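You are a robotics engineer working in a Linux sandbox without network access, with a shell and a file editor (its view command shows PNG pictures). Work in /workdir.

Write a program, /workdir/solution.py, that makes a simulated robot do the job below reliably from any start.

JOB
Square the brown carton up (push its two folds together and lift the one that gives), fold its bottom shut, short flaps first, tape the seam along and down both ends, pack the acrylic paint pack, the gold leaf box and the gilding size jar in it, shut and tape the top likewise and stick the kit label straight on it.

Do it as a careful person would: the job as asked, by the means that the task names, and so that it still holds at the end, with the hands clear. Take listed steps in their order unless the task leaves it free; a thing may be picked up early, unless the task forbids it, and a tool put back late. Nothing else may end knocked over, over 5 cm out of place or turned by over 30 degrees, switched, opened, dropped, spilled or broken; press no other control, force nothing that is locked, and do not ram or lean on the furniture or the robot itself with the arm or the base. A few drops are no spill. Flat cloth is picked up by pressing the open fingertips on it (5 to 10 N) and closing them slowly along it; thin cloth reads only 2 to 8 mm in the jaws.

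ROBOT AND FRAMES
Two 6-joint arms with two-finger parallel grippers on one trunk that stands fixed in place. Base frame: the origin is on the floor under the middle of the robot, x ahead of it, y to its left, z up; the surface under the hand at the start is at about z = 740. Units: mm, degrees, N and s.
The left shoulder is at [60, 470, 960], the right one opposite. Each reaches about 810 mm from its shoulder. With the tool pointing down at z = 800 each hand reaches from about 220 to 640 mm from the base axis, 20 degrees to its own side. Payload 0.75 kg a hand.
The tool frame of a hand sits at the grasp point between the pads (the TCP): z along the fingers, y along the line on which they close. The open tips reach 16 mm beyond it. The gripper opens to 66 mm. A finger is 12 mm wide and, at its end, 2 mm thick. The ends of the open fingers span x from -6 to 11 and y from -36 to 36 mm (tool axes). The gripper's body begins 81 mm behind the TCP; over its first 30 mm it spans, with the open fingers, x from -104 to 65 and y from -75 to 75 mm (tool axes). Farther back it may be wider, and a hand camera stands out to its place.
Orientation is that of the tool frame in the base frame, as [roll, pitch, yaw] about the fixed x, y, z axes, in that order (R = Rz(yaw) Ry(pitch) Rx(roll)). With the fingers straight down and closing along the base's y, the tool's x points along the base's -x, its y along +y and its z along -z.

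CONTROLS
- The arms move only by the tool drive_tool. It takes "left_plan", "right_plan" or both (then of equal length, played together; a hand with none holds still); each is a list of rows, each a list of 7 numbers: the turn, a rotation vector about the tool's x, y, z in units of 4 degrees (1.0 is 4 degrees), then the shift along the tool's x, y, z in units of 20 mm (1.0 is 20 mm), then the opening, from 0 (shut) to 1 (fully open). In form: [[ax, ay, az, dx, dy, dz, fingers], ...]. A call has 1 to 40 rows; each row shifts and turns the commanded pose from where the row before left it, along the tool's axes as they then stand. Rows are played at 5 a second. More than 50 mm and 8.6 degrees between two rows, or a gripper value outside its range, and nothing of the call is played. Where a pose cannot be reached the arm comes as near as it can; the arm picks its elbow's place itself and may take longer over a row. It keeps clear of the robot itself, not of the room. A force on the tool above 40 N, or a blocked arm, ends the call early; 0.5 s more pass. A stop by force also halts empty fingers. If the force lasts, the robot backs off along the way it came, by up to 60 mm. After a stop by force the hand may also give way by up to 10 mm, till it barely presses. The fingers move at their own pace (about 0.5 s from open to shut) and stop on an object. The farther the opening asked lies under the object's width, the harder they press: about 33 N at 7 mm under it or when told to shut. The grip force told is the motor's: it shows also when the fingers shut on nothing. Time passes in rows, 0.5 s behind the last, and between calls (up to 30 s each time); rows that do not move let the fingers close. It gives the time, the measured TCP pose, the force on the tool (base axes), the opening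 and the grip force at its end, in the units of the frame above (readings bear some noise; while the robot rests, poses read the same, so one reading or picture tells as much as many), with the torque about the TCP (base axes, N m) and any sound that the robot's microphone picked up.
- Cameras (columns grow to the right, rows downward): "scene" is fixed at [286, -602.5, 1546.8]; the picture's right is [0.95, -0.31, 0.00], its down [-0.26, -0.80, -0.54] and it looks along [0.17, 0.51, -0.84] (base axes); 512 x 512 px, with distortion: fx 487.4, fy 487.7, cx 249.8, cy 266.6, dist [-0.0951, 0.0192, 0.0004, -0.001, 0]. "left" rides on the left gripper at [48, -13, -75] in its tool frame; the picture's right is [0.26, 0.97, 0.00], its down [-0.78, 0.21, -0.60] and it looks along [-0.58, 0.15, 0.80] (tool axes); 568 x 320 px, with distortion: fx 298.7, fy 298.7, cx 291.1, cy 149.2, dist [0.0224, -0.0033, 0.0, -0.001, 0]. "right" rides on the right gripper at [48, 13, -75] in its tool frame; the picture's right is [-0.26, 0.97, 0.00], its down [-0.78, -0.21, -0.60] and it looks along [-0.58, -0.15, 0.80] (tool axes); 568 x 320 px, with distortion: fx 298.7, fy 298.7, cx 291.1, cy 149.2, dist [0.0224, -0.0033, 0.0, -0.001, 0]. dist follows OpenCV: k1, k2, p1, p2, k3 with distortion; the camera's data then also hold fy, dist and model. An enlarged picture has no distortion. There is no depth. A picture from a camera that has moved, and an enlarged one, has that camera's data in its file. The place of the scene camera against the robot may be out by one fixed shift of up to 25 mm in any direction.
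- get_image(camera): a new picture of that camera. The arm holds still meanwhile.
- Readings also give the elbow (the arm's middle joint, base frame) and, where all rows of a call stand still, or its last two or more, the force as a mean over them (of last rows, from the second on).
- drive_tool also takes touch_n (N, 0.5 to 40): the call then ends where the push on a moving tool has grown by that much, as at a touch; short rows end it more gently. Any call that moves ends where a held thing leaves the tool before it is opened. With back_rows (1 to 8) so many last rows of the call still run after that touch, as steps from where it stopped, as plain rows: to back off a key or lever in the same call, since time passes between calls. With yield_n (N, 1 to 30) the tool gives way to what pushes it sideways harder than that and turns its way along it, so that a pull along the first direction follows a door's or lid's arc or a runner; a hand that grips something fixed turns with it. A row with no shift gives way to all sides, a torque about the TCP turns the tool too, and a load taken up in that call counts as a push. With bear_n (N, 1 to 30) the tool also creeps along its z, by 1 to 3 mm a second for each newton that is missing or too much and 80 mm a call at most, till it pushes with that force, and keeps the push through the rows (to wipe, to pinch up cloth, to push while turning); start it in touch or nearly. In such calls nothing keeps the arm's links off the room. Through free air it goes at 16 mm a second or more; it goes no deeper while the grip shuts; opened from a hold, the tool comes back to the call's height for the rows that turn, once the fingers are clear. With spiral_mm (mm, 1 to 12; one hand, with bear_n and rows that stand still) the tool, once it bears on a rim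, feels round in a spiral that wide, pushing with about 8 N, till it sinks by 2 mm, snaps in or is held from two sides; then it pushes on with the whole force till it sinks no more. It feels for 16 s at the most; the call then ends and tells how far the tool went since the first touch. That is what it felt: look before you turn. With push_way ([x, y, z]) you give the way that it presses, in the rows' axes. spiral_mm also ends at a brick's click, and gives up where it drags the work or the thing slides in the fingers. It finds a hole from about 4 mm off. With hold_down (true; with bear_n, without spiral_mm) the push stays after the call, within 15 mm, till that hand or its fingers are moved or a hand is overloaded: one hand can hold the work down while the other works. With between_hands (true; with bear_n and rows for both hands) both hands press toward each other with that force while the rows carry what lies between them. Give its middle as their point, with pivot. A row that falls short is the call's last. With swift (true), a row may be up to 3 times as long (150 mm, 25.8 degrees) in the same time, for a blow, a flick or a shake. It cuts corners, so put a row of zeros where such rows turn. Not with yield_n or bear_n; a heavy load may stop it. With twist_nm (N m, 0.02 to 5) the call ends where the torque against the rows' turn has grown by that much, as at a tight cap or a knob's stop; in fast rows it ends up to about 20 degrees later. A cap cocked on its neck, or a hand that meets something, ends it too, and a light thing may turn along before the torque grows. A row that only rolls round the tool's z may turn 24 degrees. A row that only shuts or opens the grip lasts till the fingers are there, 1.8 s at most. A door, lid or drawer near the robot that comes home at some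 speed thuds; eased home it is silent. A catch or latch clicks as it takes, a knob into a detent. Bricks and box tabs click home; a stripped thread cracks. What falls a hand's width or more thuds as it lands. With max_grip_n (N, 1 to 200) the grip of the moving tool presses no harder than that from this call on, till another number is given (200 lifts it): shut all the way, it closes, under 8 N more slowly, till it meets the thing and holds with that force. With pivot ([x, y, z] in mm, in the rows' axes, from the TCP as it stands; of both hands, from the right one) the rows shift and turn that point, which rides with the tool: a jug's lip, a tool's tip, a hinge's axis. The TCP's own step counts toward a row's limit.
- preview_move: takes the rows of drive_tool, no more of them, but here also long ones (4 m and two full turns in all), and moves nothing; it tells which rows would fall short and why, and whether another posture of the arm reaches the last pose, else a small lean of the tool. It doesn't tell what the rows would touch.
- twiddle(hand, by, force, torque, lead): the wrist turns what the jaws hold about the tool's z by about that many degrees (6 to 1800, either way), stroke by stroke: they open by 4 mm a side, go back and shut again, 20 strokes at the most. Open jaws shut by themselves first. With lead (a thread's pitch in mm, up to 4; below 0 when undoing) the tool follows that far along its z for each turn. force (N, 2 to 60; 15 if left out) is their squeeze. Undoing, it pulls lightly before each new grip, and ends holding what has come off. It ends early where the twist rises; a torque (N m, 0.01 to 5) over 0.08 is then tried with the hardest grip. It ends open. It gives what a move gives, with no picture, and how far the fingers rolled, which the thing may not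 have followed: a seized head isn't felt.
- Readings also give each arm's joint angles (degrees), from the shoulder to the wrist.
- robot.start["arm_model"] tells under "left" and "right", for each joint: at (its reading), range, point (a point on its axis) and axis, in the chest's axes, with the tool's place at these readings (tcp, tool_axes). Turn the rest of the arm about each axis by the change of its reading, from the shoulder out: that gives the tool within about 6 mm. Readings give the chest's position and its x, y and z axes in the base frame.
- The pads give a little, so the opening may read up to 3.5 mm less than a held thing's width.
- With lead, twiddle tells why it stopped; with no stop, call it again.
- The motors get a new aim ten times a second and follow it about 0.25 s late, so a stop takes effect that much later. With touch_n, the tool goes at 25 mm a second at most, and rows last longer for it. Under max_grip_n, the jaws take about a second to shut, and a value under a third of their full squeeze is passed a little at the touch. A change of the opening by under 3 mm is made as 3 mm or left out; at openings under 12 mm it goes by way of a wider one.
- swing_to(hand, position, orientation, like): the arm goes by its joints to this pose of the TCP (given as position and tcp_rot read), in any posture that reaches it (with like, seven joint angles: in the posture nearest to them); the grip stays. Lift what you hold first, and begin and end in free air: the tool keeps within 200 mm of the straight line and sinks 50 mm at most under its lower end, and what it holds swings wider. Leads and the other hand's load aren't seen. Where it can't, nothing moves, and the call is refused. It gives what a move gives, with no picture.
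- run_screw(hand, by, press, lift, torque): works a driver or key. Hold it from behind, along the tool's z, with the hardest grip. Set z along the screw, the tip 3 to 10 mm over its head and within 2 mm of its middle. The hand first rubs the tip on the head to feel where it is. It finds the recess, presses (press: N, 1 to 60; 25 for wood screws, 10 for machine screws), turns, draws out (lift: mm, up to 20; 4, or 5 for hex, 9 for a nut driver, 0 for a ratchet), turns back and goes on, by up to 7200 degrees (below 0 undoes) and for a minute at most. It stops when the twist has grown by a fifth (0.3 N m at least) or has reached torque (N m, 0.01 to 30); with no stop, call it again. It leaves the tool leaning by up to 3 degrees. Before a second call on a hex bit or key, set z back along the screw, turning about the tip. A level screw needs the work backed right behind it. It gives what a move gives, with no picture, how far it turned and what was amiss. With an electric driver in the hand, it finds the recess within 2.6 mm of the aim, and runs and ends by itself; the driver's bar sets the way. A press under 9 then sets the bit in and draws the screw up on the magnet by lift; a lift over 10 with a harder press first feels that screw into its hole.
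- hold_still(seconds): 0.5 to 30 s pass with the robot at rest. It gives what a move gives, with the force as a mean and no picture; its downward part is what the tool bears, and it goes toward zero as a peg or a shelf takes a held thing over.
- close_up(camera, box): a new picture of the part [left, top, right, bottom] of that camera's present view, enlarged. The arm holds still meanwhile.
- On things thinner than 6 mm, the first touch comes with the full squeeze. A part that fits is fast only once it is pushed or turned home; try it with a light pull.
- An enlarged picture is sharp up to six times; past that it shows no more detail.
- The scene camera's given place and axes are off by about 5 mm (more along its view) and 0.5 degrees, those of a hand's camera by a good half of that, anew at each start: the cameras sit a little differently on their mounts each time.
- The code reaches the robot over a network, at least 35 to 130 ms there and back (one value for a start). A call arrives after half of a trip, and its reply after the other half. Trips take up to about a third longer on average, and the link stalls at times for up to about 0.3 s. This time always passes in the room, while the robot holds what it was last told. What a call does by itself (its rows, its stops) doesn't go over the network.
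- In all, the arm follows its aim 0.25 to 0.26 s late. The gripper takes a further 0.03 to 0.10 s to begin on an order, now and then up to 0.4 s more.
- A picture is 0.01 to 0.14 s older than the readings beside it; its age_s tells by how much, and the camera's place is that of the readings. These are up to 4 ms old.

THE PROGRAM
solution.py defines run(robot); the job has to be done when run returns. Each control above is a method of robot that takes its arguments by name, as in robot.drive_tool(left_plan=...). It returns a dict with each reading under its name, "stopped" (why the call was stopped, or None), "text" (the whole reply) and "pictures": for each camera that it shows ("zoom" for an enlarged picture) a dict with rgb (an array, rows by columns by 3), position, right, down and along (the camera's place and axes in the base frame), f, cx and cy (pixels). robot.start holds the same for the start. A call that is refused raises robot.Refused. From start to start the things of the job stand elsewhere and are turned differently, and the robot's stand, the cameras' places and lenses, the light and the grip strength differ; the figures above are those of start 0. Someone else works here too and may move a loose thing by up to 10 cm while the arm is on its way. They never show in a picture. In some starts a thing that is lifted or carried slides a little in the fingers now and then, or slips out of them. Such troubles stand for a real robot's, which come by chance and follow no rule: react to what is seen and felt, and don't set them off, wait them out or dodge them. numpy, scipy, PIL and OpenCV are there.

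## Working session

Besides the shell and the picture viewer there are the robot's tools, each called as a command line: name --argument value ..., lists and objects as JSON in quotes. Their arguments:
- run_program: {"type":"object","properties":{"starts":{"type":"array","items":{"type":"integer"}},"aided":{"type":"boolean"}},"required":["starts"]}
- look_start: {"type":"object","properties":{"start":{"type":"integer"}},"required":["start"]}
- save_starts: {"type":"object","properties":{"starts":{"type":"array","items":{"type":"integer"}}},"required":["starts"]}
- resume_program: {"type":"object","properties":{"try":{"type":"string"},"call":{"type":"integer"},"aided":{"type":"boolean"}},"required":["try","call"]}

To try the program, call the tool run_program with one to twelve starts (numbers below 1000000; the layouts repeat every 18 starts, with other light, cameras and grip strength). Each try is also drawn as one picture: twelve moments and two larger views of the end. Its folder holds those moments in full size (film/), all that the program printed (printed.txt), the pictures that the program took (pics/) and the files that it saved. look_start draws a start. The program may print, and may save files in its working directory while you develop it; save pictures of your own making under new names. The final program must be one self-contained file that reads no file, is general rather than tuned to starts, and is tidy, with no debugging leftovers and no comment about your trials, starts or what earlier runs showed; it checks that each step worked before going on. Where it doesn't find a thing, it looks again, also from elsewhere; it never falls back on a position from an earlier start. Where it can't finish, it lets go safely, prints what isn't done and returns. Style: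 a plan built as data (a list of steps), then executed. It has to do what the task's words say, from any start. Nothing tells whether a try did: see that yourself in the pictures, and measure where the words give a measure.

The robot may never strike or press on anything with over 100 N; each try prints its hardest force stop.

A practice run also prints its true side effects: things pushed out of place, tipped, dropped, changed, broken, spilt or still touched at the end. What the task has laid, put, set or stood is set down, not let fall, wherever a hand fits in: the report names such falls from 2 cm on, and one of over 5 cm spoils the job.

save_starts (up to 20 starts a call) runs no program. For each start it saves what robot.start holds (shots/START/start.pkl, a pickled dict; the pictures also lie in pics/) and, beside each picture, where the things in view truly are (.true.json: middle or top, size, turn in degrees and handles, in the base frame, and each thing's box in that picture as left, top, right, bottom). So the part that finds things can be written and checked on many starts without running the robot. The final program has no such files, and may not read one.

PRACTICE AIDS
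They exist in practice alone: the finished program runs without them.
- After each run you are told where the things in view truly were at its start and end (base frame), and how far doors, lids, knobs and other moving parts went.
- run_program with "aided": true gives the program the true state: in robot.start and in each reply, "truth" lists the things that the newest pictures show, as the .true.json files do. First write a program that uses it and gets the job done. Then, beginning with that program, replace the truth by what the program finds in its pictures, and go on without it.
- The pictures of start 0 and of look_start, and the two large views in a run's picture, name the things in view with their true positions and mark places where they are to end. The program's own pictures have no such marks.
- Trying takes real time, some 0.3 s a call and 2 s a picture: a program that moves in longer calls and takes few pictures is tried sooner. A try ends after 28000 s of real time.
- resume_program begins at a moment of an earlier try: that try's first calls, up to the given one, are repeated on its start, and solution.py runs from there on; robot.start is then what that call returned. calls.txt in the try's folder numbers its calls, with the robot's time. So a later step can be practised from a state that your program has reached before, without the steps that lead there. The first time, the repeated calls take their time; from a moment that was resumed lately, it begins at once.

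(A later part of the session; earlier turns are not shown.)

```bash
cd /workdir; sed -n 600,1190p src/s5_steps.py
```

```text
    job.rig.wait(8)
    job.play("leave", right)


# ---------------------------------------------------------------------------- flaps

SHORT_REST, SPREAD, SPREAD_REST = 76.0, -70.0, -32.0        # angles of the flaps
HARDEST = 200       # squeeze


def short_flap_move(job, carton):
    """Each hand pushes its short flap in and well past flat, so that it stays nearly flat."""
    way = ((15, 60, 0), (30, 60, 1), (45, 60, 2), (60, 58, 2), (75, 55, 3),
           (90, 52, 3), (105, 48, 4), (120, 44, 4), (130, 42, 5))

    def legs(end, dip):
        first = min(carton.flaps[0, LEFT if end > 0 else RIGHT], SPREAD_REST * carton.stands_on_bottom)

        def key(angle, radius, force=0, out=0, up=0, rows=1):
            flap = carton.pose @ shift(end * LENGTH / 2, 15, SHORT_HINGE) @ rot_y(-end * angle)
            done = np.clip((angle - 30) / 80, 0, 1)
            pose = carton.pose @ rot_x(-5 * done) @ aim(90 + 90 * end, dip + (64 - dip) * done, 90 * end)
            pose[:3, 3] = place(flap, (end * (5.5 + out), 0, radius)) + up * Z
            return Key(pose, 0, -end * force * flap[:3, 0], rows=rows)

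        return {"near": [key(first, 60, out=25 - first, up=40), key(first, 60, out=22)],
                "fold": [key(*point, rows=3) for point in ((first, 60), (first / 2, 60), *way)],
                "leave": [key(angle, radius, out=3, rows=2) for angle, radius, _ in way[:3:-1]]
                + [key(45, 60, out=70)]}

    room = work_room(job.scene)
    return Move(tuple(best_track(arm, (legs(arm.side, dip) for dip in (40, 50, 58)), room)
                      for arm in job.rig.arms))


def fold_short_flaps(job):
    carton = job.scene.carton
    move = job.reach(carton, lambda: short_flap_move(job, carton), "fold the short flaps")
    job.play("fold", *move.tracks)
    job.scene.carton = carton.with_flaps((LEFT, RIGHT), SHORT_REST)
    job.rig.wait(20)
    job.play("leave", *move.tracks)


def top_of(carton):
    return carton.pose @ shift(z=LONG_HINGE)


# How steeply a hand takes a flap, and which way up. A steep hand on the near flap would bar the far one.
FLAP_STYLES = list(itertools.product((28, 45, 60), (180, 0)))
NEAR_STYLES = list(itertools.product((28, 20, 33), (0, 180)))


def flap_grip(pose, side, angle, pitch, roll):
    """The hand on a long flap's side edge: on the near flap from the left (side 1) or on the far
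    one from the right (side -1)."""
    return (pose @ shift(0, side * WIDTH / 2, LONG_HINGE) @ rot_x(side * angle)
            @ shift(side * 84, side * CARD / 2, 52) @ aim(90 + 90 * side, pitch, roll))


def long_flap_legs(carton, side, last, pitch, roll, from_above):
    first = carton.flaps[0, NEAR if side > 0 else FAR]

    def key(angle, grip, out=0, up=0, **how):
        return Key(shift(z=up) @ flap_grip(carton.pose, side, angle, pitch, roll) @ back(out), grip, **how)

    return {"near": [key(first, .5, *((0, off - 5) if from_above else (off, 0))) for off in (55, 40)],
            "in": [key(first, .5, pace=10)],
            "shut": [key(first, 0), key(first, 0, rows=5)],
            "fold": [key(angle, 0) for angle in np.linspace(first, last, 18)[1:]],
            "leave": [key(last, .22, rows=3), key(last, .22, 55)]}


def closing_move(job, carton):
    """Tracks to hold the short flaps, fold the near and the far flap and cover both."""
    top, room = top_of(carton), work_room(job.scene)

    def holding(up, press=0, dip=90, **how):
        return Key(top @ shift(0, -25, up) @ aim(-90, dip), 1, -press * Z, **how)

    def covering(across, up, press=0, grip=1, rows=4):
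        """Pressing draws the fingertips back, which would tip the carton."""
        return Key(top @ shift(62 - press / 3.5, across, up) @ aim(168, 48), grip, -press * Z, rows=rows)

    above = holding(100, dip=72)
    hold = {"near": [above, holding(35)], "press": [holding(-9, 2, pace=8)],
            "leave": [holding(35, pace=15), above]}
    cover = {"near": [covering(10, 100), covering(10, 75, rows=1)],
             "catch": [covering(10, 52), covering(10, 38, 1), covering(8, 27, 2, .94)],
             "press": [covering(6, 12, 5, .84), covering(3, 6, 14, .76), covering(0, 9, 32, .76, 5)]}
    near, far = (first_fair(Track(arm, long_flap_legs(carton, arm.side, last, *style, from_above), room)
                            for style in styles for from_above in (False, True))
                 for arm, last, styles in ((job.left, 76, NEAR_STYLES), (job.right, 66, FLAP_STYLES)))
    return Move((Track(job.right, hold, room), near, far, Track(job.left, cover, room)))


def check_pinch(*arms):
    require(all(1 < arm.width < 6 for arm in arms), "the jaws have missed a flap")


def fold_long_flaps(job):
    """The left hand stays on the flaps, which would spring open without it."""
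    scene = job.scene

    def fold(track, wall, angle):
        job.play("in", track)
        job.play("shut", track, max_grip_n=HARDEST)
        check_pinch(track.arm)
        job.play("fold", track)
        scene.carton = scene.carton.with_flaps([wall], angle)

    def plan():
        """Long flaps that lean in already keep the short ones down."""
        tracks = closing_move(job, scene.carton).tracks
        return Move(tracks[1:] if scene.carton.flaps[0, [NEAR, FAR]].max() > 25 else tracks)

    def anew(index):
        """Folding shifts the carton, so each further track is planned after a glance."""
        job.eyes.update(scene.carton)
        track = feasible(closing_move(job, scene.carton).tracks[index], "fold the long flaps", AT_A_PINCH)
        job.approach(track)
        return track

    *holds, near, _, _ = job.reach(scene.carton, plan, "fold the long flaps").tracks
    job.holds_flaps = True
    for hold in holds:
        job.play("press", hold)
    fold(near, NEAR, 76)
    scene.carton = scene.carton.with_flaps((LEFT, RIGHT), 88)
    for hold in holds:
        job.play("leave", hold)
    far = anew(2)
    fold(far, FAR, 66)
    job.play("leave", near)
    scene.carton = scene.carton.with_flaps([NEAR], SPRUNG)
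    cover = anew(3)
    job.play("catch", cover)
    job.play("leave", far)
    job.play("press", cover)
    scene.carton = scene.carton.with_flaps(range(4), 90)


def cover_flaps(job):
    """Set the left hand on flaps that are shut."""
    cover = feasible(closing_move(job, job.scene.carton).tracks[-1], "hold the flaps down")
    job.approach(cover)
    job.play("catch", cover)
    job.play("press", cover)


def spread_move(job, carton, walls):
    """The hands push two opposite flaps outward from within, one against the other."""
    angles = np.linspace(0, SPREAD, 8)

    def legs(side, wall, dip, roll):
        def key(angle, force=0, off=0, up=0, **how):
            flap = carton.with_flaps([wall], angle).boxes()[3 * wall + 1].pose
            pose = carton.pose @ aim(90 + 90 * side, dip, roll)
            pose[:3, 3] = place(flap, (0, CARD / 2 + 6 + off, 15)) + up * Z
            return Key(pose, 0, -force * flap[:3, 1], **how)

        clear = 14 + FLAP * sin(max(0, carton.flaps[0, wall]))
        return {"near": [key(0, off=clear, up=70), key(0, off=clear)],
                "spread": [key(angle, min(7, -angle / 7), rows=3) for angle in angles],
                "leave": [key(angle, off=3, rows=2) for angle in angles[:2:-1]]
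                + [key(angles[3], off=12, up=70)]}

    room = work_room(job.scene)
    styles = ((62, 0), (62, 180)) if NEAR in walls else ((78, 90), (78, -90))
    return Move(tuple(best_track(arm, (legs(arm.side, wall, *style) for style in styles), room)
                      for arm, wall in zip(job.rig.arms, walls)),
                tuple(carton.with_flaps(walls, angle) for angle in angles[::2])).heeding(room)


def spread_flaps(job, walls):
    carton = job.scene.carton
    move = job.reach(carton, lambda: spread_move(job, carton, walls), "spread the flaps")
    job.play("spread", *move.tracks)
    job.scene.carton = carton.with_flaps(walls, SPREAD_REST)
    job.rig.wait(5)
    job.play("leave", *move.tracks)


# ---------------------------------------------------------------------------- taping

# Angles between fingers and handle: for taping, and once the gun has sagged against the palm.
GUN_DIPS, SAGGED_DIP = (45.0, 50.0, 55.0), 33.0
TAB = 36.0      # how far down each end the roller goes


def gun_grip(dip):
    """The hand in the gun's frame. The pads' middle is on the handle's axis, or else the gun
    would swivel whenever it yields in the jaws."""
    return shift(-40, -18, 0) @ aim(0, dip, 180) @ shift(z=PADS)


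def gun_grasp(arm, dip):
    sagged, gun = invert(gun_grip(SAGGED_DIP)), invert(gun_grip(dip))
    load = Load(np.vstack([place_balls(each, GUN_BALLS) for each in (sagged, gun)]),
                GUN_WEIGHT, place(gun, (5, -10, 0)), place(gun, ROLLER))
    return Grasp(arm, gun_grip(dip), 21.8, .55, HARDEST, load)


def stroke_legs(carton, dip, bite):
    """The gun's nose is laid against the near wall, which undoes any sag. The roller then goes up
    the right end, along the seam and down the left end, and the gun tips forward to cut the tape.

    The gun yields in the jaws, so the roller is aimed `bite` deep into the ends; at the left end,
    the yielding takes it lower and nearer than it is aimed.
    """
    top, corner = top_of(carton) @ shift(z=CARD / 2), LENGTH / 2 + CARD
    side, grip, sag = corner + ROLLER_RADIUS, gun_grip(dip), 3.2 * (dip - SAGGED_DIP)

    def key(along, up, slant, push=0, press=0, across=0, aside=0, **how):
        gun = top @ shift(along, across, up) @ rot_y(-slant) @ rot_x(-90) @ shift(*-ROLLER)
        return Key(gun @ grip, 0, top[:3, :3] @ (push, -aside, -press), **how)

    def seating(off, up=-20, along=-80, **how):
        return key(along, up, -85, across=WIDTH / 2 + CARD + GUN_HEIGHT + ROLLER[2] + off, **how)

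    def left_end(slant, push=5, away=-bite):
        blade = (rot_y(-slant) @ rot_x(-90))[0, :3] @ (BLADE - ROLLER)
        up = np.interp(slant, (-155, -120), (18, 10)) - TAB
        return key(corner + max(ROLLER_RADIUS, -blade) + away, up, slant, -push, across=-6, pace=3)

    rising = bite + 5 - side
    return {
        "near": [seating(sag + 20, 30), seating(sag + 12)],
        "seat": [seating(0, aside=1, pace=6), seating(0, aside=1, rows=3)],
        "round": [seating(20), seating(20, along=-side - 35), key(-side - 35, -30, -85, across=40),
                  key(-side - 20, -TAB, -85)],
        "start": [key(-side, -TAB, -85, pace=6), key(rising, -TAB, -85, 8, rows=6),
                  key(rising, -6, -90, 8, pace=4)]
        + [key(along - corner, up, -90, push, press, rows=2) for along, up, push, press in (
            (0, 8, 3, 0), (1, 18, 2, 0), (3, 28, 1, 0), (16, 26, 0, 0), (25, 15, 0, 8))],
        "roll": [key(-50, ROLLER_RADIUS, -89, 1, 8, pace=6), key(0, ROLLER_RADIUS, -94, 0, 8, pace=8)],
        "finish": [key(30, ROLLER_RADIUS, -95, 2, 8, pace=8)]
        + [key(*point, pace=4) for point in (
            (corner - 4, ROLLER_RADIUS, -130, 2, 5), (corner + 8, 11, -136, 2, 4), (side + 6, 2, -142, 1, 2),
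            (side + 4, -6, -146, 0, 2), (side - bite, -10, -155, -5, 2, -6))]
        + [left_end(slant) for slant in range(-155, -117, 3)],
        "leave": [left_end(-118, 0, 40)._replace(pace=8), key(side + 45, 20, -115)]}


def stroke_move(job, carton):
    scene = job.scene

    def option(dip):
        grasp = gun_grasp(job.right, dip)
        load = replace(grasp.load, balls=place_balls(invert(grasp.pose), GUN_BALLS))
        return Move((Track(job.right, stroke_legs(carton, dip, 7 + 3 * (job.retries % 2)),
                           scene.room(scene.carton, scene.gun, *scene.items), load=load),), grasp=grasp), dip

    return best_of(map(option, GUN_DIPS), lambda pair: min(2 * pair[0].spare, AMPLE))


def steadying_track(job, carton):
    """The left hand holds the carton down, off to the side where the gun will pass."""
    def legs(toward, dip):
        def key(up, press=0, **how):
            return Key(top_of(carton) @ shift(60, -58, up) @ aim(toward, dip), 0, -press * Z, **how)

        return {"near": [key(40), key(30)], "press": [key(9), key(9, 26, rows=5)],
                "leave": [key(9, rows=3), key(40)]}

    return first_fair(Track(job.left, legs(*style), work_room(job.scene))
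                      for style in ((122, 37), (130, 37), (138, 39), (140, 46)))


def sealing_move(job, carton):
    """All that it still takes to shut and tape the carton where it stands, to rate the place."""
    *folding, cover = closing_move(job, carton).tracks
    tracks, shut = (cover,), carton
    if carton.flaps[0].min() < 70:
        tracks += (*folding, *short_flap_move(job, carton).tracks)
        shut = carton.at(shift(5, 15) @ carton.pose @ rot_z(-5))
    if Move(tracks).spare > 0:
        tracks += (steadying_track(job, shut), *stroke_move(job, shut)[0].tracks)
    return Move(tracks, (carton,)).heeding(work_room(job.scene))


def tape_shows(job):
    """Whether tape shows along the seam and down both ends; each hand looks from its own end."""
    top, end = top_of(job.scene.carton), LENGTH / 2 + CARD
    stations = [*itertools.product((end, -end), (-12, -30)), *((x, CARD / 2) for x in range(-90, 91, 36))]
    points = place(top, [(x, y + dy, z) for x, z in stations for y in (0, -52, 52)
                         for dy in (-5, 0, 5)]).reshape(-1, 3, 3, 3)
    (along, up), found = np.transpose(stations), np.zeros(len(stations), bool)
    for arm in job.rig.arms:
        own = arm.side * along > 0
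        for picture in job.eyes.inspect(arm, place(top, (arm.side * end, 0, -15)), top[:3, :3] @ (arm.side, 0, .7)):
            warmth = picture.warmth(points).mean(-1)
            found |= (own | (up > 0)) & (warmth[:, 0] > np.fmax(warmth[:, 1], warmth[:, 2]) + .12)
            if found[own].all():
                break
    return found.all()


def take_gun(job, most):
    """Pick up the gun with at most that angle between fingers and handle."""
    gun = job.scene.gun

    def option(dip):
        grasp = gun_grasp(job.right, dip)
        handle = shift(*origin(grasp.pose))
        askew = (gun.pose @ handle @ rot_z(turn) @ invert(handle) for turn in (0, 6, -6, 12, -12))
        return Move((pick_track(grasp, askew, job.scene.room(gun), 100),), grasp=grasp)

    move = job.reach(gun, lambda: best_of(map(option, (most, 44, 41))), "take the tape gun", hands=1)
    job.pick_up(gun, move.grasp, move.tracks[0])


def tape_seam(job):
    scene, arm = job.scene, job.right
    if job.left.is_free:
        cover_flaps(job)
        job.eyes.update(scene.carton)
    move, dip = stroke_move(job, scene.carton)
    stroke, grip = feasible(move, "tape the seam").tracks[0], move.grasp.pose
    planned_for = scene.carton.pose

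    def corrected(end):
        """The stroke, moved by as much as the gun has slid in the jaws and that end of the carton has
        shifted. A small slide is hard to measure and counts for less."""
        job.check_hold()
        job.eyes.update(scene.carton)
        roller = place(job.eyes.in_hand(scene.gun, arm, grip).thing.pose, ROLLER)
        slide = roller - place(arm.pose @ invert(grip), ROLLER)
        require(np.linalg.norm(slide) < 40, "the tape gun sits askew in the jaws")
        spot, trust = end * LENGTH / 2 * X, np.clip(np.linalg.norm(slide) / 20, .5, 1)
        return stroke.shifted(place(scene.carton.pose, spot) - place(planned_for, spot) - trust * slide)

    take_gun(job, dip)
    job.approach(stroke)
    job.check_hold()
    job.play("seat", stroke)
    job.play("round", stroke)
    job.rig.settle(arm)
    start = corrected(-1)
    job.play("start", start)
    job.play("roll", start)
    if np.linalg.norm(arm.miss) > 20:
        job.rig.play(start["roll"].reversed())
        raise Trouble("the tape gun has caught on a flap")
    job.holds_flaps = False
    job.draw_back(job.left)
    steady = feasible(steadying_track(job, scene.carton), "hold the carton", AT_A_PINCH)
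    job.approach(steady)
    job.play("press", steady)
    finish = corrected(1)
    job.play("finish", finish)
    job.play("leave", finish)
    job.put_back()
    job.play("leave", steady)


def return_gun(job):
    """A gun that has slipped out of the hand is taken back to its place."""
    if job.scene.gun.name in job.homes:
        take_gun(job, GUN_DIPS[-1])
        job.put_back()


def tow_to_sealing(job):
    """While spread flaps bar the carton's ends, it is drawn along by its long flaps."""
    carton, mover = job.scene.carton, lift_move
    if carton.flaps[0, [LEFT, RIGHT]].min() < -12:
        carton, mover = carton.with_flaps((NEAR, FAR), -8), tow_move
    relocate(job, mover, [carton.moved_to(*p) for p in sealing_places(job.scene)], sealing_move,
             "shut and tape the carton")


# ---------------------------------------------------------------------------- the items

ITEM_GRIP, ITEM_BITE = 10.0, 14.0       # squeeze, and how far the fingertips reach down the sides
SNUG = 6.0      # how much nearer to other things than a hand an item may come


def item_grasps(arm, item, turns=(0,), tilts=(0, 14, -14, 26, -26)):
    """Ways to hold the item with the jaws across its width."""
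    points = item.box(np.eye(4)).dots(28)
    room_along = (item.size[0] - item.size[1]) / 3
    for tilt, turn, along in itertools.product(tilts, turns, sorted({0, room_along, -room_along}, key=abs)):
        grip = shift(along, 0, item.size[2] - ITEM_BITE) @ aim(turn, 90 - tilt)
        held = place(invert(grip), points)
        yield Grasp(arm, grip, item.size[1] - 1, 1.0, ITEM_GRIP, Load(as_balls(held, -SNUG), 1.0, held.mean(0)))


def item_pick(item, grasp, room):
    """The best way to the item. A round one may be taken from any side; any one may be taken a
    little askew, as it rocks into line with the jaws."""
    turns, held = (0, 180) if item.turns else range(0, 360, 30), shift(*origin(grasp.pose))
    poses = (item.pose @ rot_z(turn) @ held @ rot_x(lean) @ invert(held) for lean in (0, 8, -8) for turn in turns)
    return pick_track(grasp, poses, room)


def move_item(job, item, plan, what):
    """Pick the item up and set it down, as the two tracks of the plan have it; returns its pose."""
    move = job.reach(item, plan, what, hands=1)
    job.pick_up(item, move.grasp, move.tracks[0])
    return job.set_down(move.tracks[1])


def free_poses(scene, item, moves):
    """Poses on the left of the table in which the item is easy to take and out of the moves' way;
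    first those with table all round it, against which it shows best."""
    obstacles = scene.room(item).boxes
    ys = sorted(np.arange(scene.left_edge - 38, 100, -25), key=lambda y: abs(scene.left_edge - 80 - y))
    for y, x, turn in itertools.product(ys, np.arange(scene.near_edge + 50, 590, 25), (0, 180, 90, 270)):
        pose = shift(x, y, TABLE) @ rot_z(turn)
        foot = as_balls(item.box(pose).dots(20))
        if (foot[:, 0].min() > scene.near_edge + 18 and foot[:, 1].max() < scene.left_edge - 10
                and gaps(foot, obstacles) > 30 and not any(move.touches(item.at(pose)) for move in moves)):
            yield pose


def aside_move(job, item, moves):
    def option(grasp):
        move = Move((item_pick(item, grasp, job.scene.room(item)),), grasp=grasp)
        if move.spare <= 0:
            return move
        put = best_of(put_track(grasp, pose, job.scene.room(item)) for pose in free_poses(job.scene, item, moves))
        return move._replace(tracks=move.tracks + (put,)) if put else move._replace(limit=0)

    return best_of(map(option, item_grasps(job.left, item, tilts=(0, 14, -14, 26, -26, 40, -40))), patience=3)


def set_aside(job, items, moves):
    """Move one of the items to a free spot."""
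    item = best_of(items, lambda each: aside_move(job, each, moves).spare)
    pose = move_item(job, item, lambda: aside_move(job, item, moves), f"set the {item.name} aside")
    item.pose = shift(*pose[:2, 3], TABLE) @ rot_z(heading(pose))
    job.eyes.find(item)


def slot_puts(job, carton, item, slots):
    """Grasps, and tracks that set the item down in one of the slots, leaning away from the end wall."""
    packed = job.scene.packed_boxes(carton)
    above_floor = [panel for i, panel in enumerate(carton.boxes()) if i % 3 < 2]
    room = Room(job.scene.boxes(carton, item) + above_floor + packed)
    slots = [slot for slot in slots if gaps(as_balls(item.box(carton.pose @ slot).dots(20)), packed) > 0]
    for lean, grasp, slot in itertools.product((9, 14), item_grasps(job.left, item, (0, 180)), slots):
        edge = math.copysign(item.size[1] / 2, slot[0, 3])
        leaning = slot @ shift(y=edge) @ rot_x(-math.copysign(lean, edge)) @ shift(y=-edge)
        yield grasp, put_track(grasp, carton.pose @ leaning, room, clear=140)


def stowing_move(job, carton, item):
    """The best way to take the item and set it into the carton."""
    room = Room(job.scene.boxes(carton, item) + carton.boxes())

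    def option(grasp, put):
        return Move((item_pick(item, grasp, room), put) if put.spare > 0 else (put,), grasp=grasp)

    return best_of(itertools.starmap(option, slot_puts(job, carton, item, item.slots)))


def packing_move(job, carton):
    """All that it takes to spread the flaps and reach every slot, to rate the place."""
    moves = [spread_move(job, carton, walls) for walls in ((NEAR, FAR), (LEFT, RIGHT))]
    spread = carton.with_flaps(range(4), SPREAD_REST)
    move = Move(sum((m.tracks for m in moves), ()), (carton.with_flaps(range(4), SPREAD),),
                min(m.limit for m in moves), cramps=lambda item: stowing_move(job, spread, item).spare < 1)
    for item in job.scene.loose_items():
        if move.spare > 0:
            put = best_of((track for _, track in slot_puts(job, spread, item, item.slots[-1:])), patience=0)
            move = move._replace(limit=min(move.limit, AMPLE if put.spare > 2 else put.spare - 1))
    return move


def pack_item(job, index):
    item, carton = job.scene.items[index], job.scene.carton
    if item.pose is None:
        job.eyes.discover([item])
        item.slot = None
    job.eyes.rest(job.right, origin(carton.pose))
    if stowing_move(job, carton, item).spare <= 0:
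        set_aside(job, [item], [])
    item.settle_in(carton, move_item(job, item, lambda: stowing_move(job, carton, item), f"pack the {item.name}"))


def item_shows(job, item):
    """Whether the item's top, and not the carton's floor, shows in its slot."""
    top = job.scene.carton.pose @ item.slot @ shift(z=item.size[2])
    shares = np.linspace(-.25, .25, 13)
    points = place(top, [(x, y, 0) for x in shares * item.size[0] for y in shares * item.size[1]])
    return any((picture.shares("card", points[None]) < .5).mean() > .08
               for picture in job.eyes.inspect(job.left, origin(top), Z))


# ---------------------------------------------------------------------------- the label

LABEL_BITE, LABEL_ACROSS = 14.0, 31.0


def peeling_legs(feeder, pinch):
    def key(ahead, up, grip=0, dip=22, **how):
        return Key(feeder @ shift(LABEL_EDGE + LABEL_BITE + ahead, 0, FEEDER_HEIGHT + up)
                   @ rot_y(dip) @ pinch, grip, **how)

    return {"near": [key(-60, 60, .45), key(-35, 8, .45)], "in": [key(0, 3, .45, pace=8)],
            "shut": [key(0, 5), key(0, 5, rows=5)],
            "peel": [key(6, 16, dip=34, pace=4), key(18, 40, dip=45, pace=4),
                     key(36, 78, dip=45, pace=4), key(36, 130, dip=45, pace=8)]}


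def laying_legs(spot, pinch):
    """The label's far end touches first; the hand then comes down in an arc about that end."""
    free = LABEL_LENGTH - LABEL_BITE - 2

    def key(angle, grip=0, out=0, up=0, **how):
        tip = shift(LABEL_LENGTH / 2 - free * cos(angle) - out, 0, free * sin(angle) + up)
        return Key(spot @ tip @ rot_y(28) @ pinch, grip, **how)

    return {"near": [key(41, up=50), key(41, up=18)],
            "lay": [key(41, pace=3)] + [key(angle, rows=2) for angle in range(35, 4, -5)],
            "leave": [key(5, .2, up=6, rows=4), key(5, .2, 22, 6, pace=3), key(5, .2, 60, 40)]}


def dabbing_legs(spot, dip):
    def dab(along):
        def key(up, press=0, **how):
            return Key(spot @ shift(along, 0, up) @ aim(180, dip), .6, -press * Z, **how)

        return [key(25), key(5, pace=8), key(5, 12, rows=4), key(5, rows=2), key(25), key(60)]

    first = dab(42)
    return {"near": [first[5], first[0]], "press": first[1:3],
            "dab": first[3:5] + [key for along in (14, -14, -42) for key in dab(along)[:5]]
            + dab(-42)[5:]}


def label_spot(carton):
    return top_of(carton) @ shift(0, LABEL_ACROSS, CARD / 2) @ rot_z(180)


def label_move(job, carton):
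    scene, spot = job.scene, label_spot(carton)
    room, by_feeder = work_room(scene), Room(scene.boxes(carton, scene.feeder) + carton.boxes())
    sheet = np.array([(x, y, 0) for x in (0, 50, 100) for y in (-38, 38)], float)
    dab = best_track(job.right, (dabbing_legs(spot, dip) for dip in (58, 50, 68)), room)

    def option(pinch):
        return Move((Track(job.left, peeling_legs(scene.feeder.pose, pinch), by_feeder),
                     Track(job.left, laying_legs(spot, pinch), room,
                           load=Load(as_balls(place(invert(pinch), sheet), 10))), dab), (carton,))

    return best_of(option(aim(skew, 0, roll)) for skew in (0, -15, 15, -30, -38, -45, -52, -60) for roll in (90, -90))


def make_room_for_label(job):
    scene = job.scene
    job.eyes.find(scene.feeder)
    if label_move(job, scene.carton).spare < 4:
        places = itertools.product((-170, -200, -130, -230), (0, -30, 30), (126, 115))
        relocate(job, lift_move, [scene.carton.moved_to(max(370, scene.near_edge + 100) + x, y, toward)
                                  for y, x, toward in places], label_move, "get at the label")


def label_skew(job):
    """By how many degrees the label on the carton is turned; None if there is none."""
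    label = Thing("kit label", [LABEL], pose=label_spot(job.scene.carton))
    for picture in job.eyes.inspect(job.left, origin(label.pose), Z):
        result = fit([picture], lambda values: label.varied(values).boxes(), label.spread,
                     (30, 20, 12, 7, 4, 3), BACKDROP)
        if result.sure:
            return result.values[2]


def stick_label(job):
    require(not job.retries or label_skew(job) is None, "the label is on, but askew")
    peel, lay, dab = job.reach(
        job.scene.feeder, lambda: label_move(job, job.scene.carton), "stick the label on", hands=1).tracks
    job.play("in", peel)
    job.play("shut", peel, max_grip_n=HARDEST)
    job.play("peel", peel)
    job.left.load = lay.load
    job.approach(lay)
    job.play("lay", lay)
    job.left.load = Load()
    job.approach(dab)
    job.play("press", dab)
    job.play("leave", lay)
    job.play("dab", dab)


def clear_hands(job):
    for arm in job.rig.arms:
        job.eyes.rest(arm, origin(job.scene.carton.pose))
```

```bash
cd /workdir; cat src/s4_2eyes.py
```

```text
# ---------------------------------------------------------------------------- looking

TABLE_LOW, TABLE_HIGH = vec(220, -720), vec(900, 480)       # where things may lie
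LOOKOUTS = (((400, 80), (420, 280), (460, -470), (600, -200)),
            ((540, 180), (320, 200), (350, -600), (400, -250)),
            ((420, -60), (540, 380), (560, -580), (620, -20)))
LOOKS = np.array([aim(toward, dip, roll) for toward in range(0, 360, 30)
                  for dip in (42, 56, 70, 84) for roll in range(0, 360, 45)])
RESTS = [vec(inward, lean, elbow, 0, 75, 0) for inward in (10, -25, -60, -85)
         for lean, elbow in ((-35, 125), (-15, 95), (-50, 150))]
JOINT_ERROR, HAND_CAMERA_ERROR, SCENE_CAMERA_ERROR = (
    vec(1, 1, 1, 2.5, 2.5, 2.5), vec(2, 2, 3, .3, .3, .3), vec(14, 14, 14, .5, .5, .5))
SLIGHT = 400.0      # area by which a shape may disagree with the pictures
SLIPPAGE = vec(8, 2, 8, 4, 10, 4)       # how far a thing may shift and turn about the pads' middle


def extent(thing):
    """The middle of the thing, and how far it reaches from there."""
    corners = np.vstack([box.dots(1e3) for box in thing.boxes()])
    middle = (corners.min(0) + corners.max(0)) / 2
    return middle, np.linalg.norm(corners - middle, axis=1).max()


def offset_between(first, second):
    """How far apart two estimates of a thing are, at the most."""
    corners = np.vstack([box.dots(1e3) for box in first.boxes()])
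    return np.linalg.norm(place(second.pose @ invert(first.pose), corners) - corners, axis=1).max()


class Sighting(NamedTuple):
    thing: object
    fit: Fit

    def tell(self, thing, roughly=False):
        """If the sighting is good enough, let the thing be as it was seen."""
        good = self.fit.sure or (roughly and self.fit.share > SURE and self.fit.matched > 4)
        if good:
            vars(thing).update(vars(self.thing))
        return good


def best_sighting(sightings):
    return max(sightings, key=lambda sighting: sighting.fit.score, default=None)


class Eyes:
    """Finds the things with the cameras, moving the arms to see or to let see."""

    def __init__(self, rig, scene):
        self.rig, self.scene = rig, scene
        shots = rig.robot.start["pictures"]
        self.fixed = Camera("scene", None, shots["scene"])
        self.hands = {arm: Camera(arm.name, arm, shots[arm.name]) for arm in rig.arms}
        self.wide = Picture(self.fixed, shots["scene"], self.body())

    def body(self):
        return np.vstack([arm.body(Load()) for arm in self.rig.arms])

    def snap(self, camera):
        shot = self.rig.call("get_image", camera=camera.name)["pictures"][camera.name]
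        return Picture(camera, shot, self.body())

    def zoom(self, point, radius):
        """The fixed camera's picture of what lies round the point."""
        local = place(invert(self.wide.pose), point)
        limit = len(self.wide.shown)
        half = np.clip(self.wide.lens[0, 0] * radius / local[2], limit / 10, limit / 2)
        spot = self.wide.pixels(local).clip(half, limit - half)
        reply = self.rig.call("close_up", camera="scene", box=np.r_[spot - half, spot + half].round().tolist())
        return Picture(self.fixed, reply["pictures"]["zoom"], self.body())

    def glance(self, point, radius):
        """Pictures from those cameras that see the point as the arms stand."""
        def sees(arm):
            local = place(invert(arm.pose @ self.hands[arm].mount), point)
            return local[2] < 550 and np.hypot(*local[:2]) < .7 * local[2] + radius

        return [self.zoom(point, radius + 100)] + [
            self.snap(camera) for arm, camera in self.hands.items() if sees(arm)]

    def viewpoints(self, arm, point, distances):
        """Joint angles, clear of everything, with which the hand's camera looks at the point."""
        poses = np.vstack([shift(*point) @ LOOKS @ back(distance) for distance in distances])
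        joints = arm.solve(poses @ invert(self.hands[arm].mount))[0]
        joints = joints[((joints > JOINT_LOW + 10) & (joints < JOINT_HIGH - 10)).all(1)
                        & (joints[:, 2] > 30) & (np.abs(joints[:, 3]) < 100) & (joints[:, 4] > 20)]
        return self.clear(arm, joints)

    def clear(self, arm, joints):
        balls = arm.balls(joints, 1.0)
        return joints[(self.scene.room().gaps(balls, strict=True) > 35)
                      & (ball_gaps(balls, self.rig.other(arm).body()) > 50)]

    def take_place(self, arm, choices, point, radius):
        """Go to the nearest of the joint angles that leave the fixed camera its view."""
        eye = origin(self.wide.pose)
        rays = point + radius * np.vstack([NOWHERE, np.eye(3), -np.eye(3)[:2]]) - eye
        balls = arm.balls(choices, 1.0)
        aside = np.linalg.norm(np.cross(balls[..., None, :3] - eye, unit(rays)), axis=-1)
        blocked = (aside < balls[..., 3:] + 10).any(1).mean(1)
        costs = sweep(choices - arm.joints) + 1200 * blocked
        for joints in choices[np.argsort(costs)[:4]]:
            with suppress(NoWay):
                return self.rig.travel(arm, joints, self.scene.room(), 1.0)
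        raise NoWay(f"the {arm.name} arm cannot get to a place to look from")

    def rest(self, arm, point, radius=150):
        self.take_place(arm, self.clear(arm, np.array(RESTS)), point, radius)

    def face(self, arm, point, radius):
        """A picture of what lies round the point from that hand; none if it cannot get there."""
        choices = self.viewpoints(arm, point, np.maximum(vec(1.7, 2.2, 2.7) * radius, 250))
        if not len(choices):
            self.rest(arm, point, radius)
            return []
        self.take_place(arm, choices, point, radius)
        return [self.snap(self.hands[arm])]

    def inspect(self, arm, point, outward):
        """Close pictures of the point from several places, all as nearly `outward` of it as can be."""
        choices = self.viewpoints(arm, point, (220, 270, 330))
        eyes = origin(arm.hand(choices) @ self.hands[arm].mount)
        ranked = choices[np.argsort(-unit(eyes - point) @ outward)]
        for group in np.array_split(ranked[:30], 3):
            with suppress(NoWay):
                self.take_place(arm, group, point, 0)
                yield self.snap(self.hands[arm])

    def watchers(self, y):
        """The free arms that can look at that part of the table."""
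        return [arm for arm in self.rig.arms if arm.is_free and arm.side * y > -300]

    def views(self, point, radius):
        pictures = [picture for arm in self.watchers(point[1]) for picture in self.face(arm, point, radius)]
        return pictures + [self.zoom(point, radius + 100)]

    def surroundings(self, thing):
        return [self.scene.table] + ROBOT_BOXES + self.scene.boxes(thing)

    def refine(self, thing, pictures):
        """The nearest match. For a close fit, the fixed camera gets some slack, so that the hands' decide."""
        def sketch(values):
            self.fixed.error = error + np.r_[values[-2:], np.zeros(4)]
            return thing.varied(values[:-2]).boxes()

        error, slack = self.fixed.error, vec(6, 6) * thing.close_fit
        result = fit(pictures, sketch, np.r_[thing.spread, slack], (16, 9, 5, 3), self.surroundings(thing))
        self.fixed.error = error
        return Sighting(thing.varied(result.values[:-2]), result)

    def locate(self, thing, pictures, low=TABLE_LOW, high=TABLE_HIGH):
        """Matches for the thing between two corners on the table."""
        others = self.scene.boxes(thing)
        motions = search(pictures, thing.boxes(), self.surroundings(thing), low, high,
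                         thing.turns, thing.grain)
        sightings = [self.refine(thing.at(motion @ thing.pose), pictures) for motion in motions]
        return [sighting for sighting in sightings
                if gaps(as_balls(origin(sighting.thing.boxes()[0].pose)[None]), others) > 14]

    def near_by(self, thing, pictures):
        """The best match for the thing in the shape it is believed to have."""
        spot, best = origin(thing.boxes()[0].pose)[:2], self.refine(thing, pictures)
        if best.fit.share < .8:
            best = best_sighting([best] + self.locate(thing, pictures, spot - 150, spot + 150))
        return best if best.fit.share > .88 else self.refine(best.thing, pictures)

    def reshape(self, best, pictures):
        """Try other shapes for as long as they account for more of what the pictures show."""
        middle, radius = extent(best.thing)
        seen = Silhouette(pictures, middle, radius + 90, *self.surroundings(best.thing))

        def misfit(thing):
            return seen.misfit(thing.boxes())

        while best.thing.rivals() and misfit(best.thing) > SLIGHT:
            best = self.refine(best.thing, pictures)
            rival = max((self.refine(shape, pictures) for shape in sorted(best.thing.rivals(), key=misfit)[:10]),
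                        key=lambda sighting: sighting.fit.share - misfit(sighting.thing) / 5e3)
            if misfit(rival.thing) > .8 * misfit(best.thing) - SLIGHT / 2:
                break
            best = rival
        return best

    def sight(self, postures, pictures):
        """The best match for a thing in the first of the postures or, while that is poor, in the others."""
        sightings = []
        for guess in postures:
            sighting = self.near_by(guess, pictures)
            if not sightings or sighting.fit.share > SURE:
                sightings.append(self.reshape(sighting, pictures))
            if best_sighting(sightings).fit.share > (.9 if guess.close_fit else PLAIN):
                break
        return best_sighting(sightings)

    def find(self, thing, all_round=False):
        """Bring what is believed about the thing up to date, by a glance if that will do."""
        sighting = self.sight([thing], self.glance(*extent(thing)))
        if all_round or not sighting.fit.plain:
            guess = sighting.thing if sighting.fit.sure else thing
            sighting = self.sight(guess.postures(), self.views(*extent(guess)))
        if not sighting.tell(thing):
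            self.discover([thing])

    def update(self, thing):
        """Correct what is believed about the thing by what shows as the arms stand."""
        self.near_by(thing, self.glance(*extent(thing))).tell(thing)

    def in_hand(self, thing, arm, grip):
        """The thing's pose as the cameras show it in the hand, which took it with the pose `grip`."""
        def held(values):
            return thing.at(arm.pose @ back(PADS) @ nudge(values) @ invert(grip @ back(PADS)))

        result = fit(self.glance(*extent(held(np.zeros(6)))), lambda values: held(values).boxes(),
                     SLIPPAGE, (25, 16, 9, 5, 3, 3), BACKDROP)
        return Sighting(held(result.values), result)

    def confirm(self, thing, tolerance, leniency):
        """Whether the thing is where it is believed to be, by what shows as the arms stand. For a close
        fit, even a single edge is worth heeding."""
        sighting = self.refine(thing, self.glance(*extent(thing)))
        near = offset_between(thing, sighting.thing) < tolerance + leniency + sighting.fit.doubt
        sighting.tell(thing, roughly=thing.close_fit)
        hidden = sighting.fit.shown < min(12, 4 + 3 * sighting.fit.matched + leniency)
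        return hidden or (near and sighting.fit.share > SURE - .09 * leniency)

    def discover(self, things, pictures=()):
        """Search the whole table for the things, from ever more places."""
        missing, pictures = list(things), list(pictures)
        for spots in LOOKOUTS:
            for x, y in spots:
                arm = self.rig.left if y > -100 else self.rig.right
                if arm.is_free:
                    pictures += self.face(arm, vec(x, y, TABLE), 160)
            pictures.append(self.snap(self.fixed))
            for thing in list(missing):
                best = best_sighting(sighting for posture in thing.postures()
                                     for sighting in self.locate(posture, pictures))
                if best and (self.sight([best.thing], pictures).tell(thing)
                             or self.sight([best.thing], self.views(*extent(best.thing))).tell(thing)):
                    missing = [other for other in missing if other is not thing]
            if not missing:
                return pictures
        raise Trouble("cannot find the " + " and the ".join(thing.name for thing in missing))

    def table_edges(self, pictures):
        """How near and how far to the left the table shows."""
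        xs, ys = np.arange(150, 900, 5.0), np.arange(-900, 650, 5.0)
        grid = np.stack(np.meshgrid(xs, ys, [TABLE], indexing="ij"), -1)[:, :, 0]
        shows = np.any([picture.shares("table", grid) > .6 for picture in pictures], 0)
        return xs[shows.sum(1) > 40].min(), ys[shows.sum(0) > 20].max()

    def calibration_views(self, arm, point, count=10):
        """Pictures of what lies at the point from postures that differ much."""
        self.rest(self.rig.other(arm), point)
        choices, chosen = self.viewpoints(arm, point, (300, 350, 400, 470)), [arm.joints]
        for _ in range(min(count, len(choices))):
            apart = np.linalg.norm((choices[:, None] - chosen) * vec(2, 2, 1.5, 1, 1, .6), axis=-1)
            chosen.append(choices[apart.min(1).argmax()])
        chosen, pictures = chosen[1:], []
        while chosen:
            joints = chosen.pop(np.argmin(sweep(np.array(chosen) - arm.joints)))
            with suppress(NoWay):
                self.rig.travel(arm, joints, self.scene.room(), 1.0)
                pictures.append(self.snap(self.hands[arm]))
        return pictures

    def calibrate(self, carton, pictures):
        """Find the errors of joints and cameras with which all pictures show one flat carton."""
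        def sketch(values):
            rows = values[12:].reshape(5, 6).copy()
            self.fixed.error = rows[0]
            for i, (arm, camera) in enumerate(self.hands.items()):
                arm.offsets, camera.error = rows[1 + i], rows[3 + i]
            return carton.varied(values[:12]).boxes()

        spread = np.r_[2 * carton.spread, SCENE_CAMERA_ERROR, JOINT_ERROR, JOINT_ERROR,
                       HAND_CAMERA_ERROR, HAND_CAMERA_ERROR]
        result = fit(pictures, sketch, spread, (55, 40, 25, 14, 8, 5, 3, 3), self.surroundings(carton))
        sketch(result.values)
        for arm in self.rig.arms:
            arm.start_afresh()
        return carton.varied(result.values[:12])

    def spot_flat_carton(self):
        """Roughly where the flat carton lies; the cameras need not agree yet."""
        guess = Carton.lying(shift(z=TABLE), FLAT)
        for x, y in ((430, -130), (450, -280), (450, 20)):
            pictures = self.views(vec(x, y, TABLE), 190)
            best = best_sighting(s for picture in pictures for s in self.locate(guess, [picture]))
            if best and best.fit.sure:
                return best.thing
        raise Trouble("cannot find the flat carton")

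    def survey(self):
        """Calibrate arms and cameras on the flat carton, then find everything else."""
        scene, arms = self.scene, self.rig.arms
        for arm in arms:
            self.rig.swing(arm, arm.joints)
        carton = self.spot_flat_carton()
        middle = origin(carton.pose)
        pictures = [picture for arm in arms for picture in self.calibration_views(arm, middle)]
        self.rest(self.rig.right, middle)
        pictures.append(self.zoom(middle, 230))
        carton = self.calibrate(carton, pictures)
        scene.near_edge, _ = self.table_edges(pictures)
        scene.carton = self.calibrate(carton, pictures)
        require(self.refine(scene.carton, pictures).fit.share > .8, "the pictures of the flat carton do not agree")
        paint, box, jar = scene.items
        things = [scene.feeder, scene.gun, scene.leaflet, paint, jar, box]
        scene.near_edge, scene.left_edge = self.table_edges(pictures + self.discover(things, pictures[::3]))
        scene.unseen = []
```

```bash
cd /workdir; ls runs | tail -30; ls runs/115_start3006; ls runs/115_start3006/film; ls runs/115_start3006/pics | tail -30; cat dev/sheet.py; cat /tmp/endpics.py
```

```text
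114_start2023
114_start2025
114_start2027
114_start2028
114_start2029
114_start2030
114_start2031
114_start2033
115_start3006
115_start3007
115_start3008
115_start3009
115_start3010
115_start3011
115_start3012
115_start3015
115_start3017
115_start3018
115_start3020
115_start3023
116_start3009
117_start3009
118_start3007
118_start3009
118_start3013
118_start3014
118_start3016
118_start3017
118_start3019
118_start3020
calls.txt
film
film.png
pics
printed.txt
solution.py
00_0s.png
01_50s.png
02_98s.png
03_186s.png
04_274s.png
05_388s.png
06_548s.png
07_765s.png
08_1005s.png
09_1243s.png
10_1454s.png
11_1653s.png
836_left.json
836_left.png
837_right.json
837_right.png
838_zoom.json
838_zoom.png
839_left.json
839_left.png
840_right.json
840_right.png
844_zoom.json
844_zoom.png
845_left.json
845_left.png
846_right.json
846_right.png
852_zoom.json
852_zoom.png
853_left.json
853_left.png
854_right.json
854_right.png
874_zoom.json
874_zoom.png
875_left.json
875_left.png
876_right.json
876_right.png
880_left.json
880_left.png
#!/usr/bin/env python3
"""sheet.py out cols cellw files... : contact sheet"""
import sys,cv2,numpy as np,os
out,cols,w=sys.argv[1],int(sys.argv[2]),int(sys.argv[3]); fs=sys.argv[4:]
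ims=[]
for f in fs:
    im=cv2.imread(f); s=w/im.shape[1]; im=cv2.resize(im,None,fx=s,fy=s,interpolation=cv2.INTER_AREA if s<1 else cv2.INTER_CUBIC)
    cv2.putText(im,os.path.basename(f)[:-4],(4,14),0,0.5,(0,255,255),1); ims.append(im)
rows=[]
for i in range(0,len(ims),cols):
    r=ims[i:i+cols]; h=max(x.shape[0] for x in r); c=np.zeros((h,w*cols,3),np.uint8)
    for j,x in enumerate(r): c[:x.shape[0],j*w:j*w+min(w,x.shape[1])]=x[:,:w]
    rows.append(c)
cv2.imwrite('/workdir/v/'+out+'.jpg',np.vstack(rows),[1,90])
import sys,glob,re,pickle,cv2,numpy as np
rows=[]
for run in sys.argv[1:]:
    log=open(f'/workdir/runs/{run}/log.txt').read()
    ev=[(int(a),int(n)) for a,k,n in re.findall(r'(\d+) (tape_shows|label_skew) \S+ \((\d+) calls\)',log)]
    row=[]
    for a,n in [e for e in ev if e[1]>0][-5:]:
        f=[f for f in sorted(glob.glob(f'/workdir/runs/{run}/p0*.pkl')) if int(f[-8:-4])<=a+n][-1]
        im=pickle.load(open(f,'rb'))['shot']['rgb'][...,::-1]; im=cv2.resize(im[:260,70:500],(380,230),interpolation=cv2.INTER_AREA)
        cv2.putText(im,f'{run[9:]} {a}',(4,16),0,.55,(0,255,255),1); row.append(im)
    rows.append(np.hstack(row+[np.zeros_like(row[0])]*(5-len(row))))
cv2.imwrite('/workdir/v/a.jpg',np.vstack(rows),[1,88])
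```

```bash
cd /workdir; tail -40 runs/115_start3006/calls.txt | cut -c1-160; cat runs/115_start3006/printed.txt; python -c "
from PIL import Image; print(Image.open('runs/115_start3006/film.png').size, Image.open('runs/115_start3006/film/11_1653s.png').size)"
```

```text
787 1566.9 s drive_tool
788 1567.0 s close_up
789 1567.2 s get_image
790 1567.4 s get_image
791 1569.0 s drive_tool
792 1569.8 s drive_tool
793 1570.7 s drive_tool
794 1571.6 s drive_tool
795 1572.4 s drive_tool
796 1572.5 s close_up
797 1572.7 s get_image
798 1572.8 s get_image
799 1574.7 s drive_tool
800 1576.5 s drive_tool
801 1582.9 s drive_tool
802 1586.1 s drive_tool
803 1587.3 s drive_tool
804 1588.1 s drive_tool
805 1592.9 s drive_tool
806 1601.6 s drive_tool
807 1604.2 s drive_tool
808 1605.4 s drive_tool
809 1606.2 s drive_tool
810 1607.0 s drive_tool
811 1607.8 s drive_tool
812 1608.6 s drive_tool
813 1610.6 s drive_tool
814 1614.3 s drive_tool
815 1623.0 s drive_tool
816 1624.0 s drive_tool
817 1624.0 s close_up
818 1624.2 s get_image
819 1624.4 s get_image
820 1629.8 s drive_tool
821 1631.0 s swing_to
822 1637.0 s drive_tool
823 1637.1 s get_image
824 1646.0 s drive_tool
825 1647.2 s drive_tool
826 1652.9 s drive_tool
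(1280, 1000) (640, 400)
```

```bash
cd /workdir; fs=""; for s in 3006 3015 3017 3018 3020 3023 3007 3008 3010 3011 3012; do f=$(ls runs/115_start$s/pics/*_left.png | sort -t/ -k4 -V | tail -1); cp $f /tmp/L$s.png; fs="$fs /tmp/L$s.png"; done; python dev/sheet.py a 3 520 $fs
```

```text
(no output)
```

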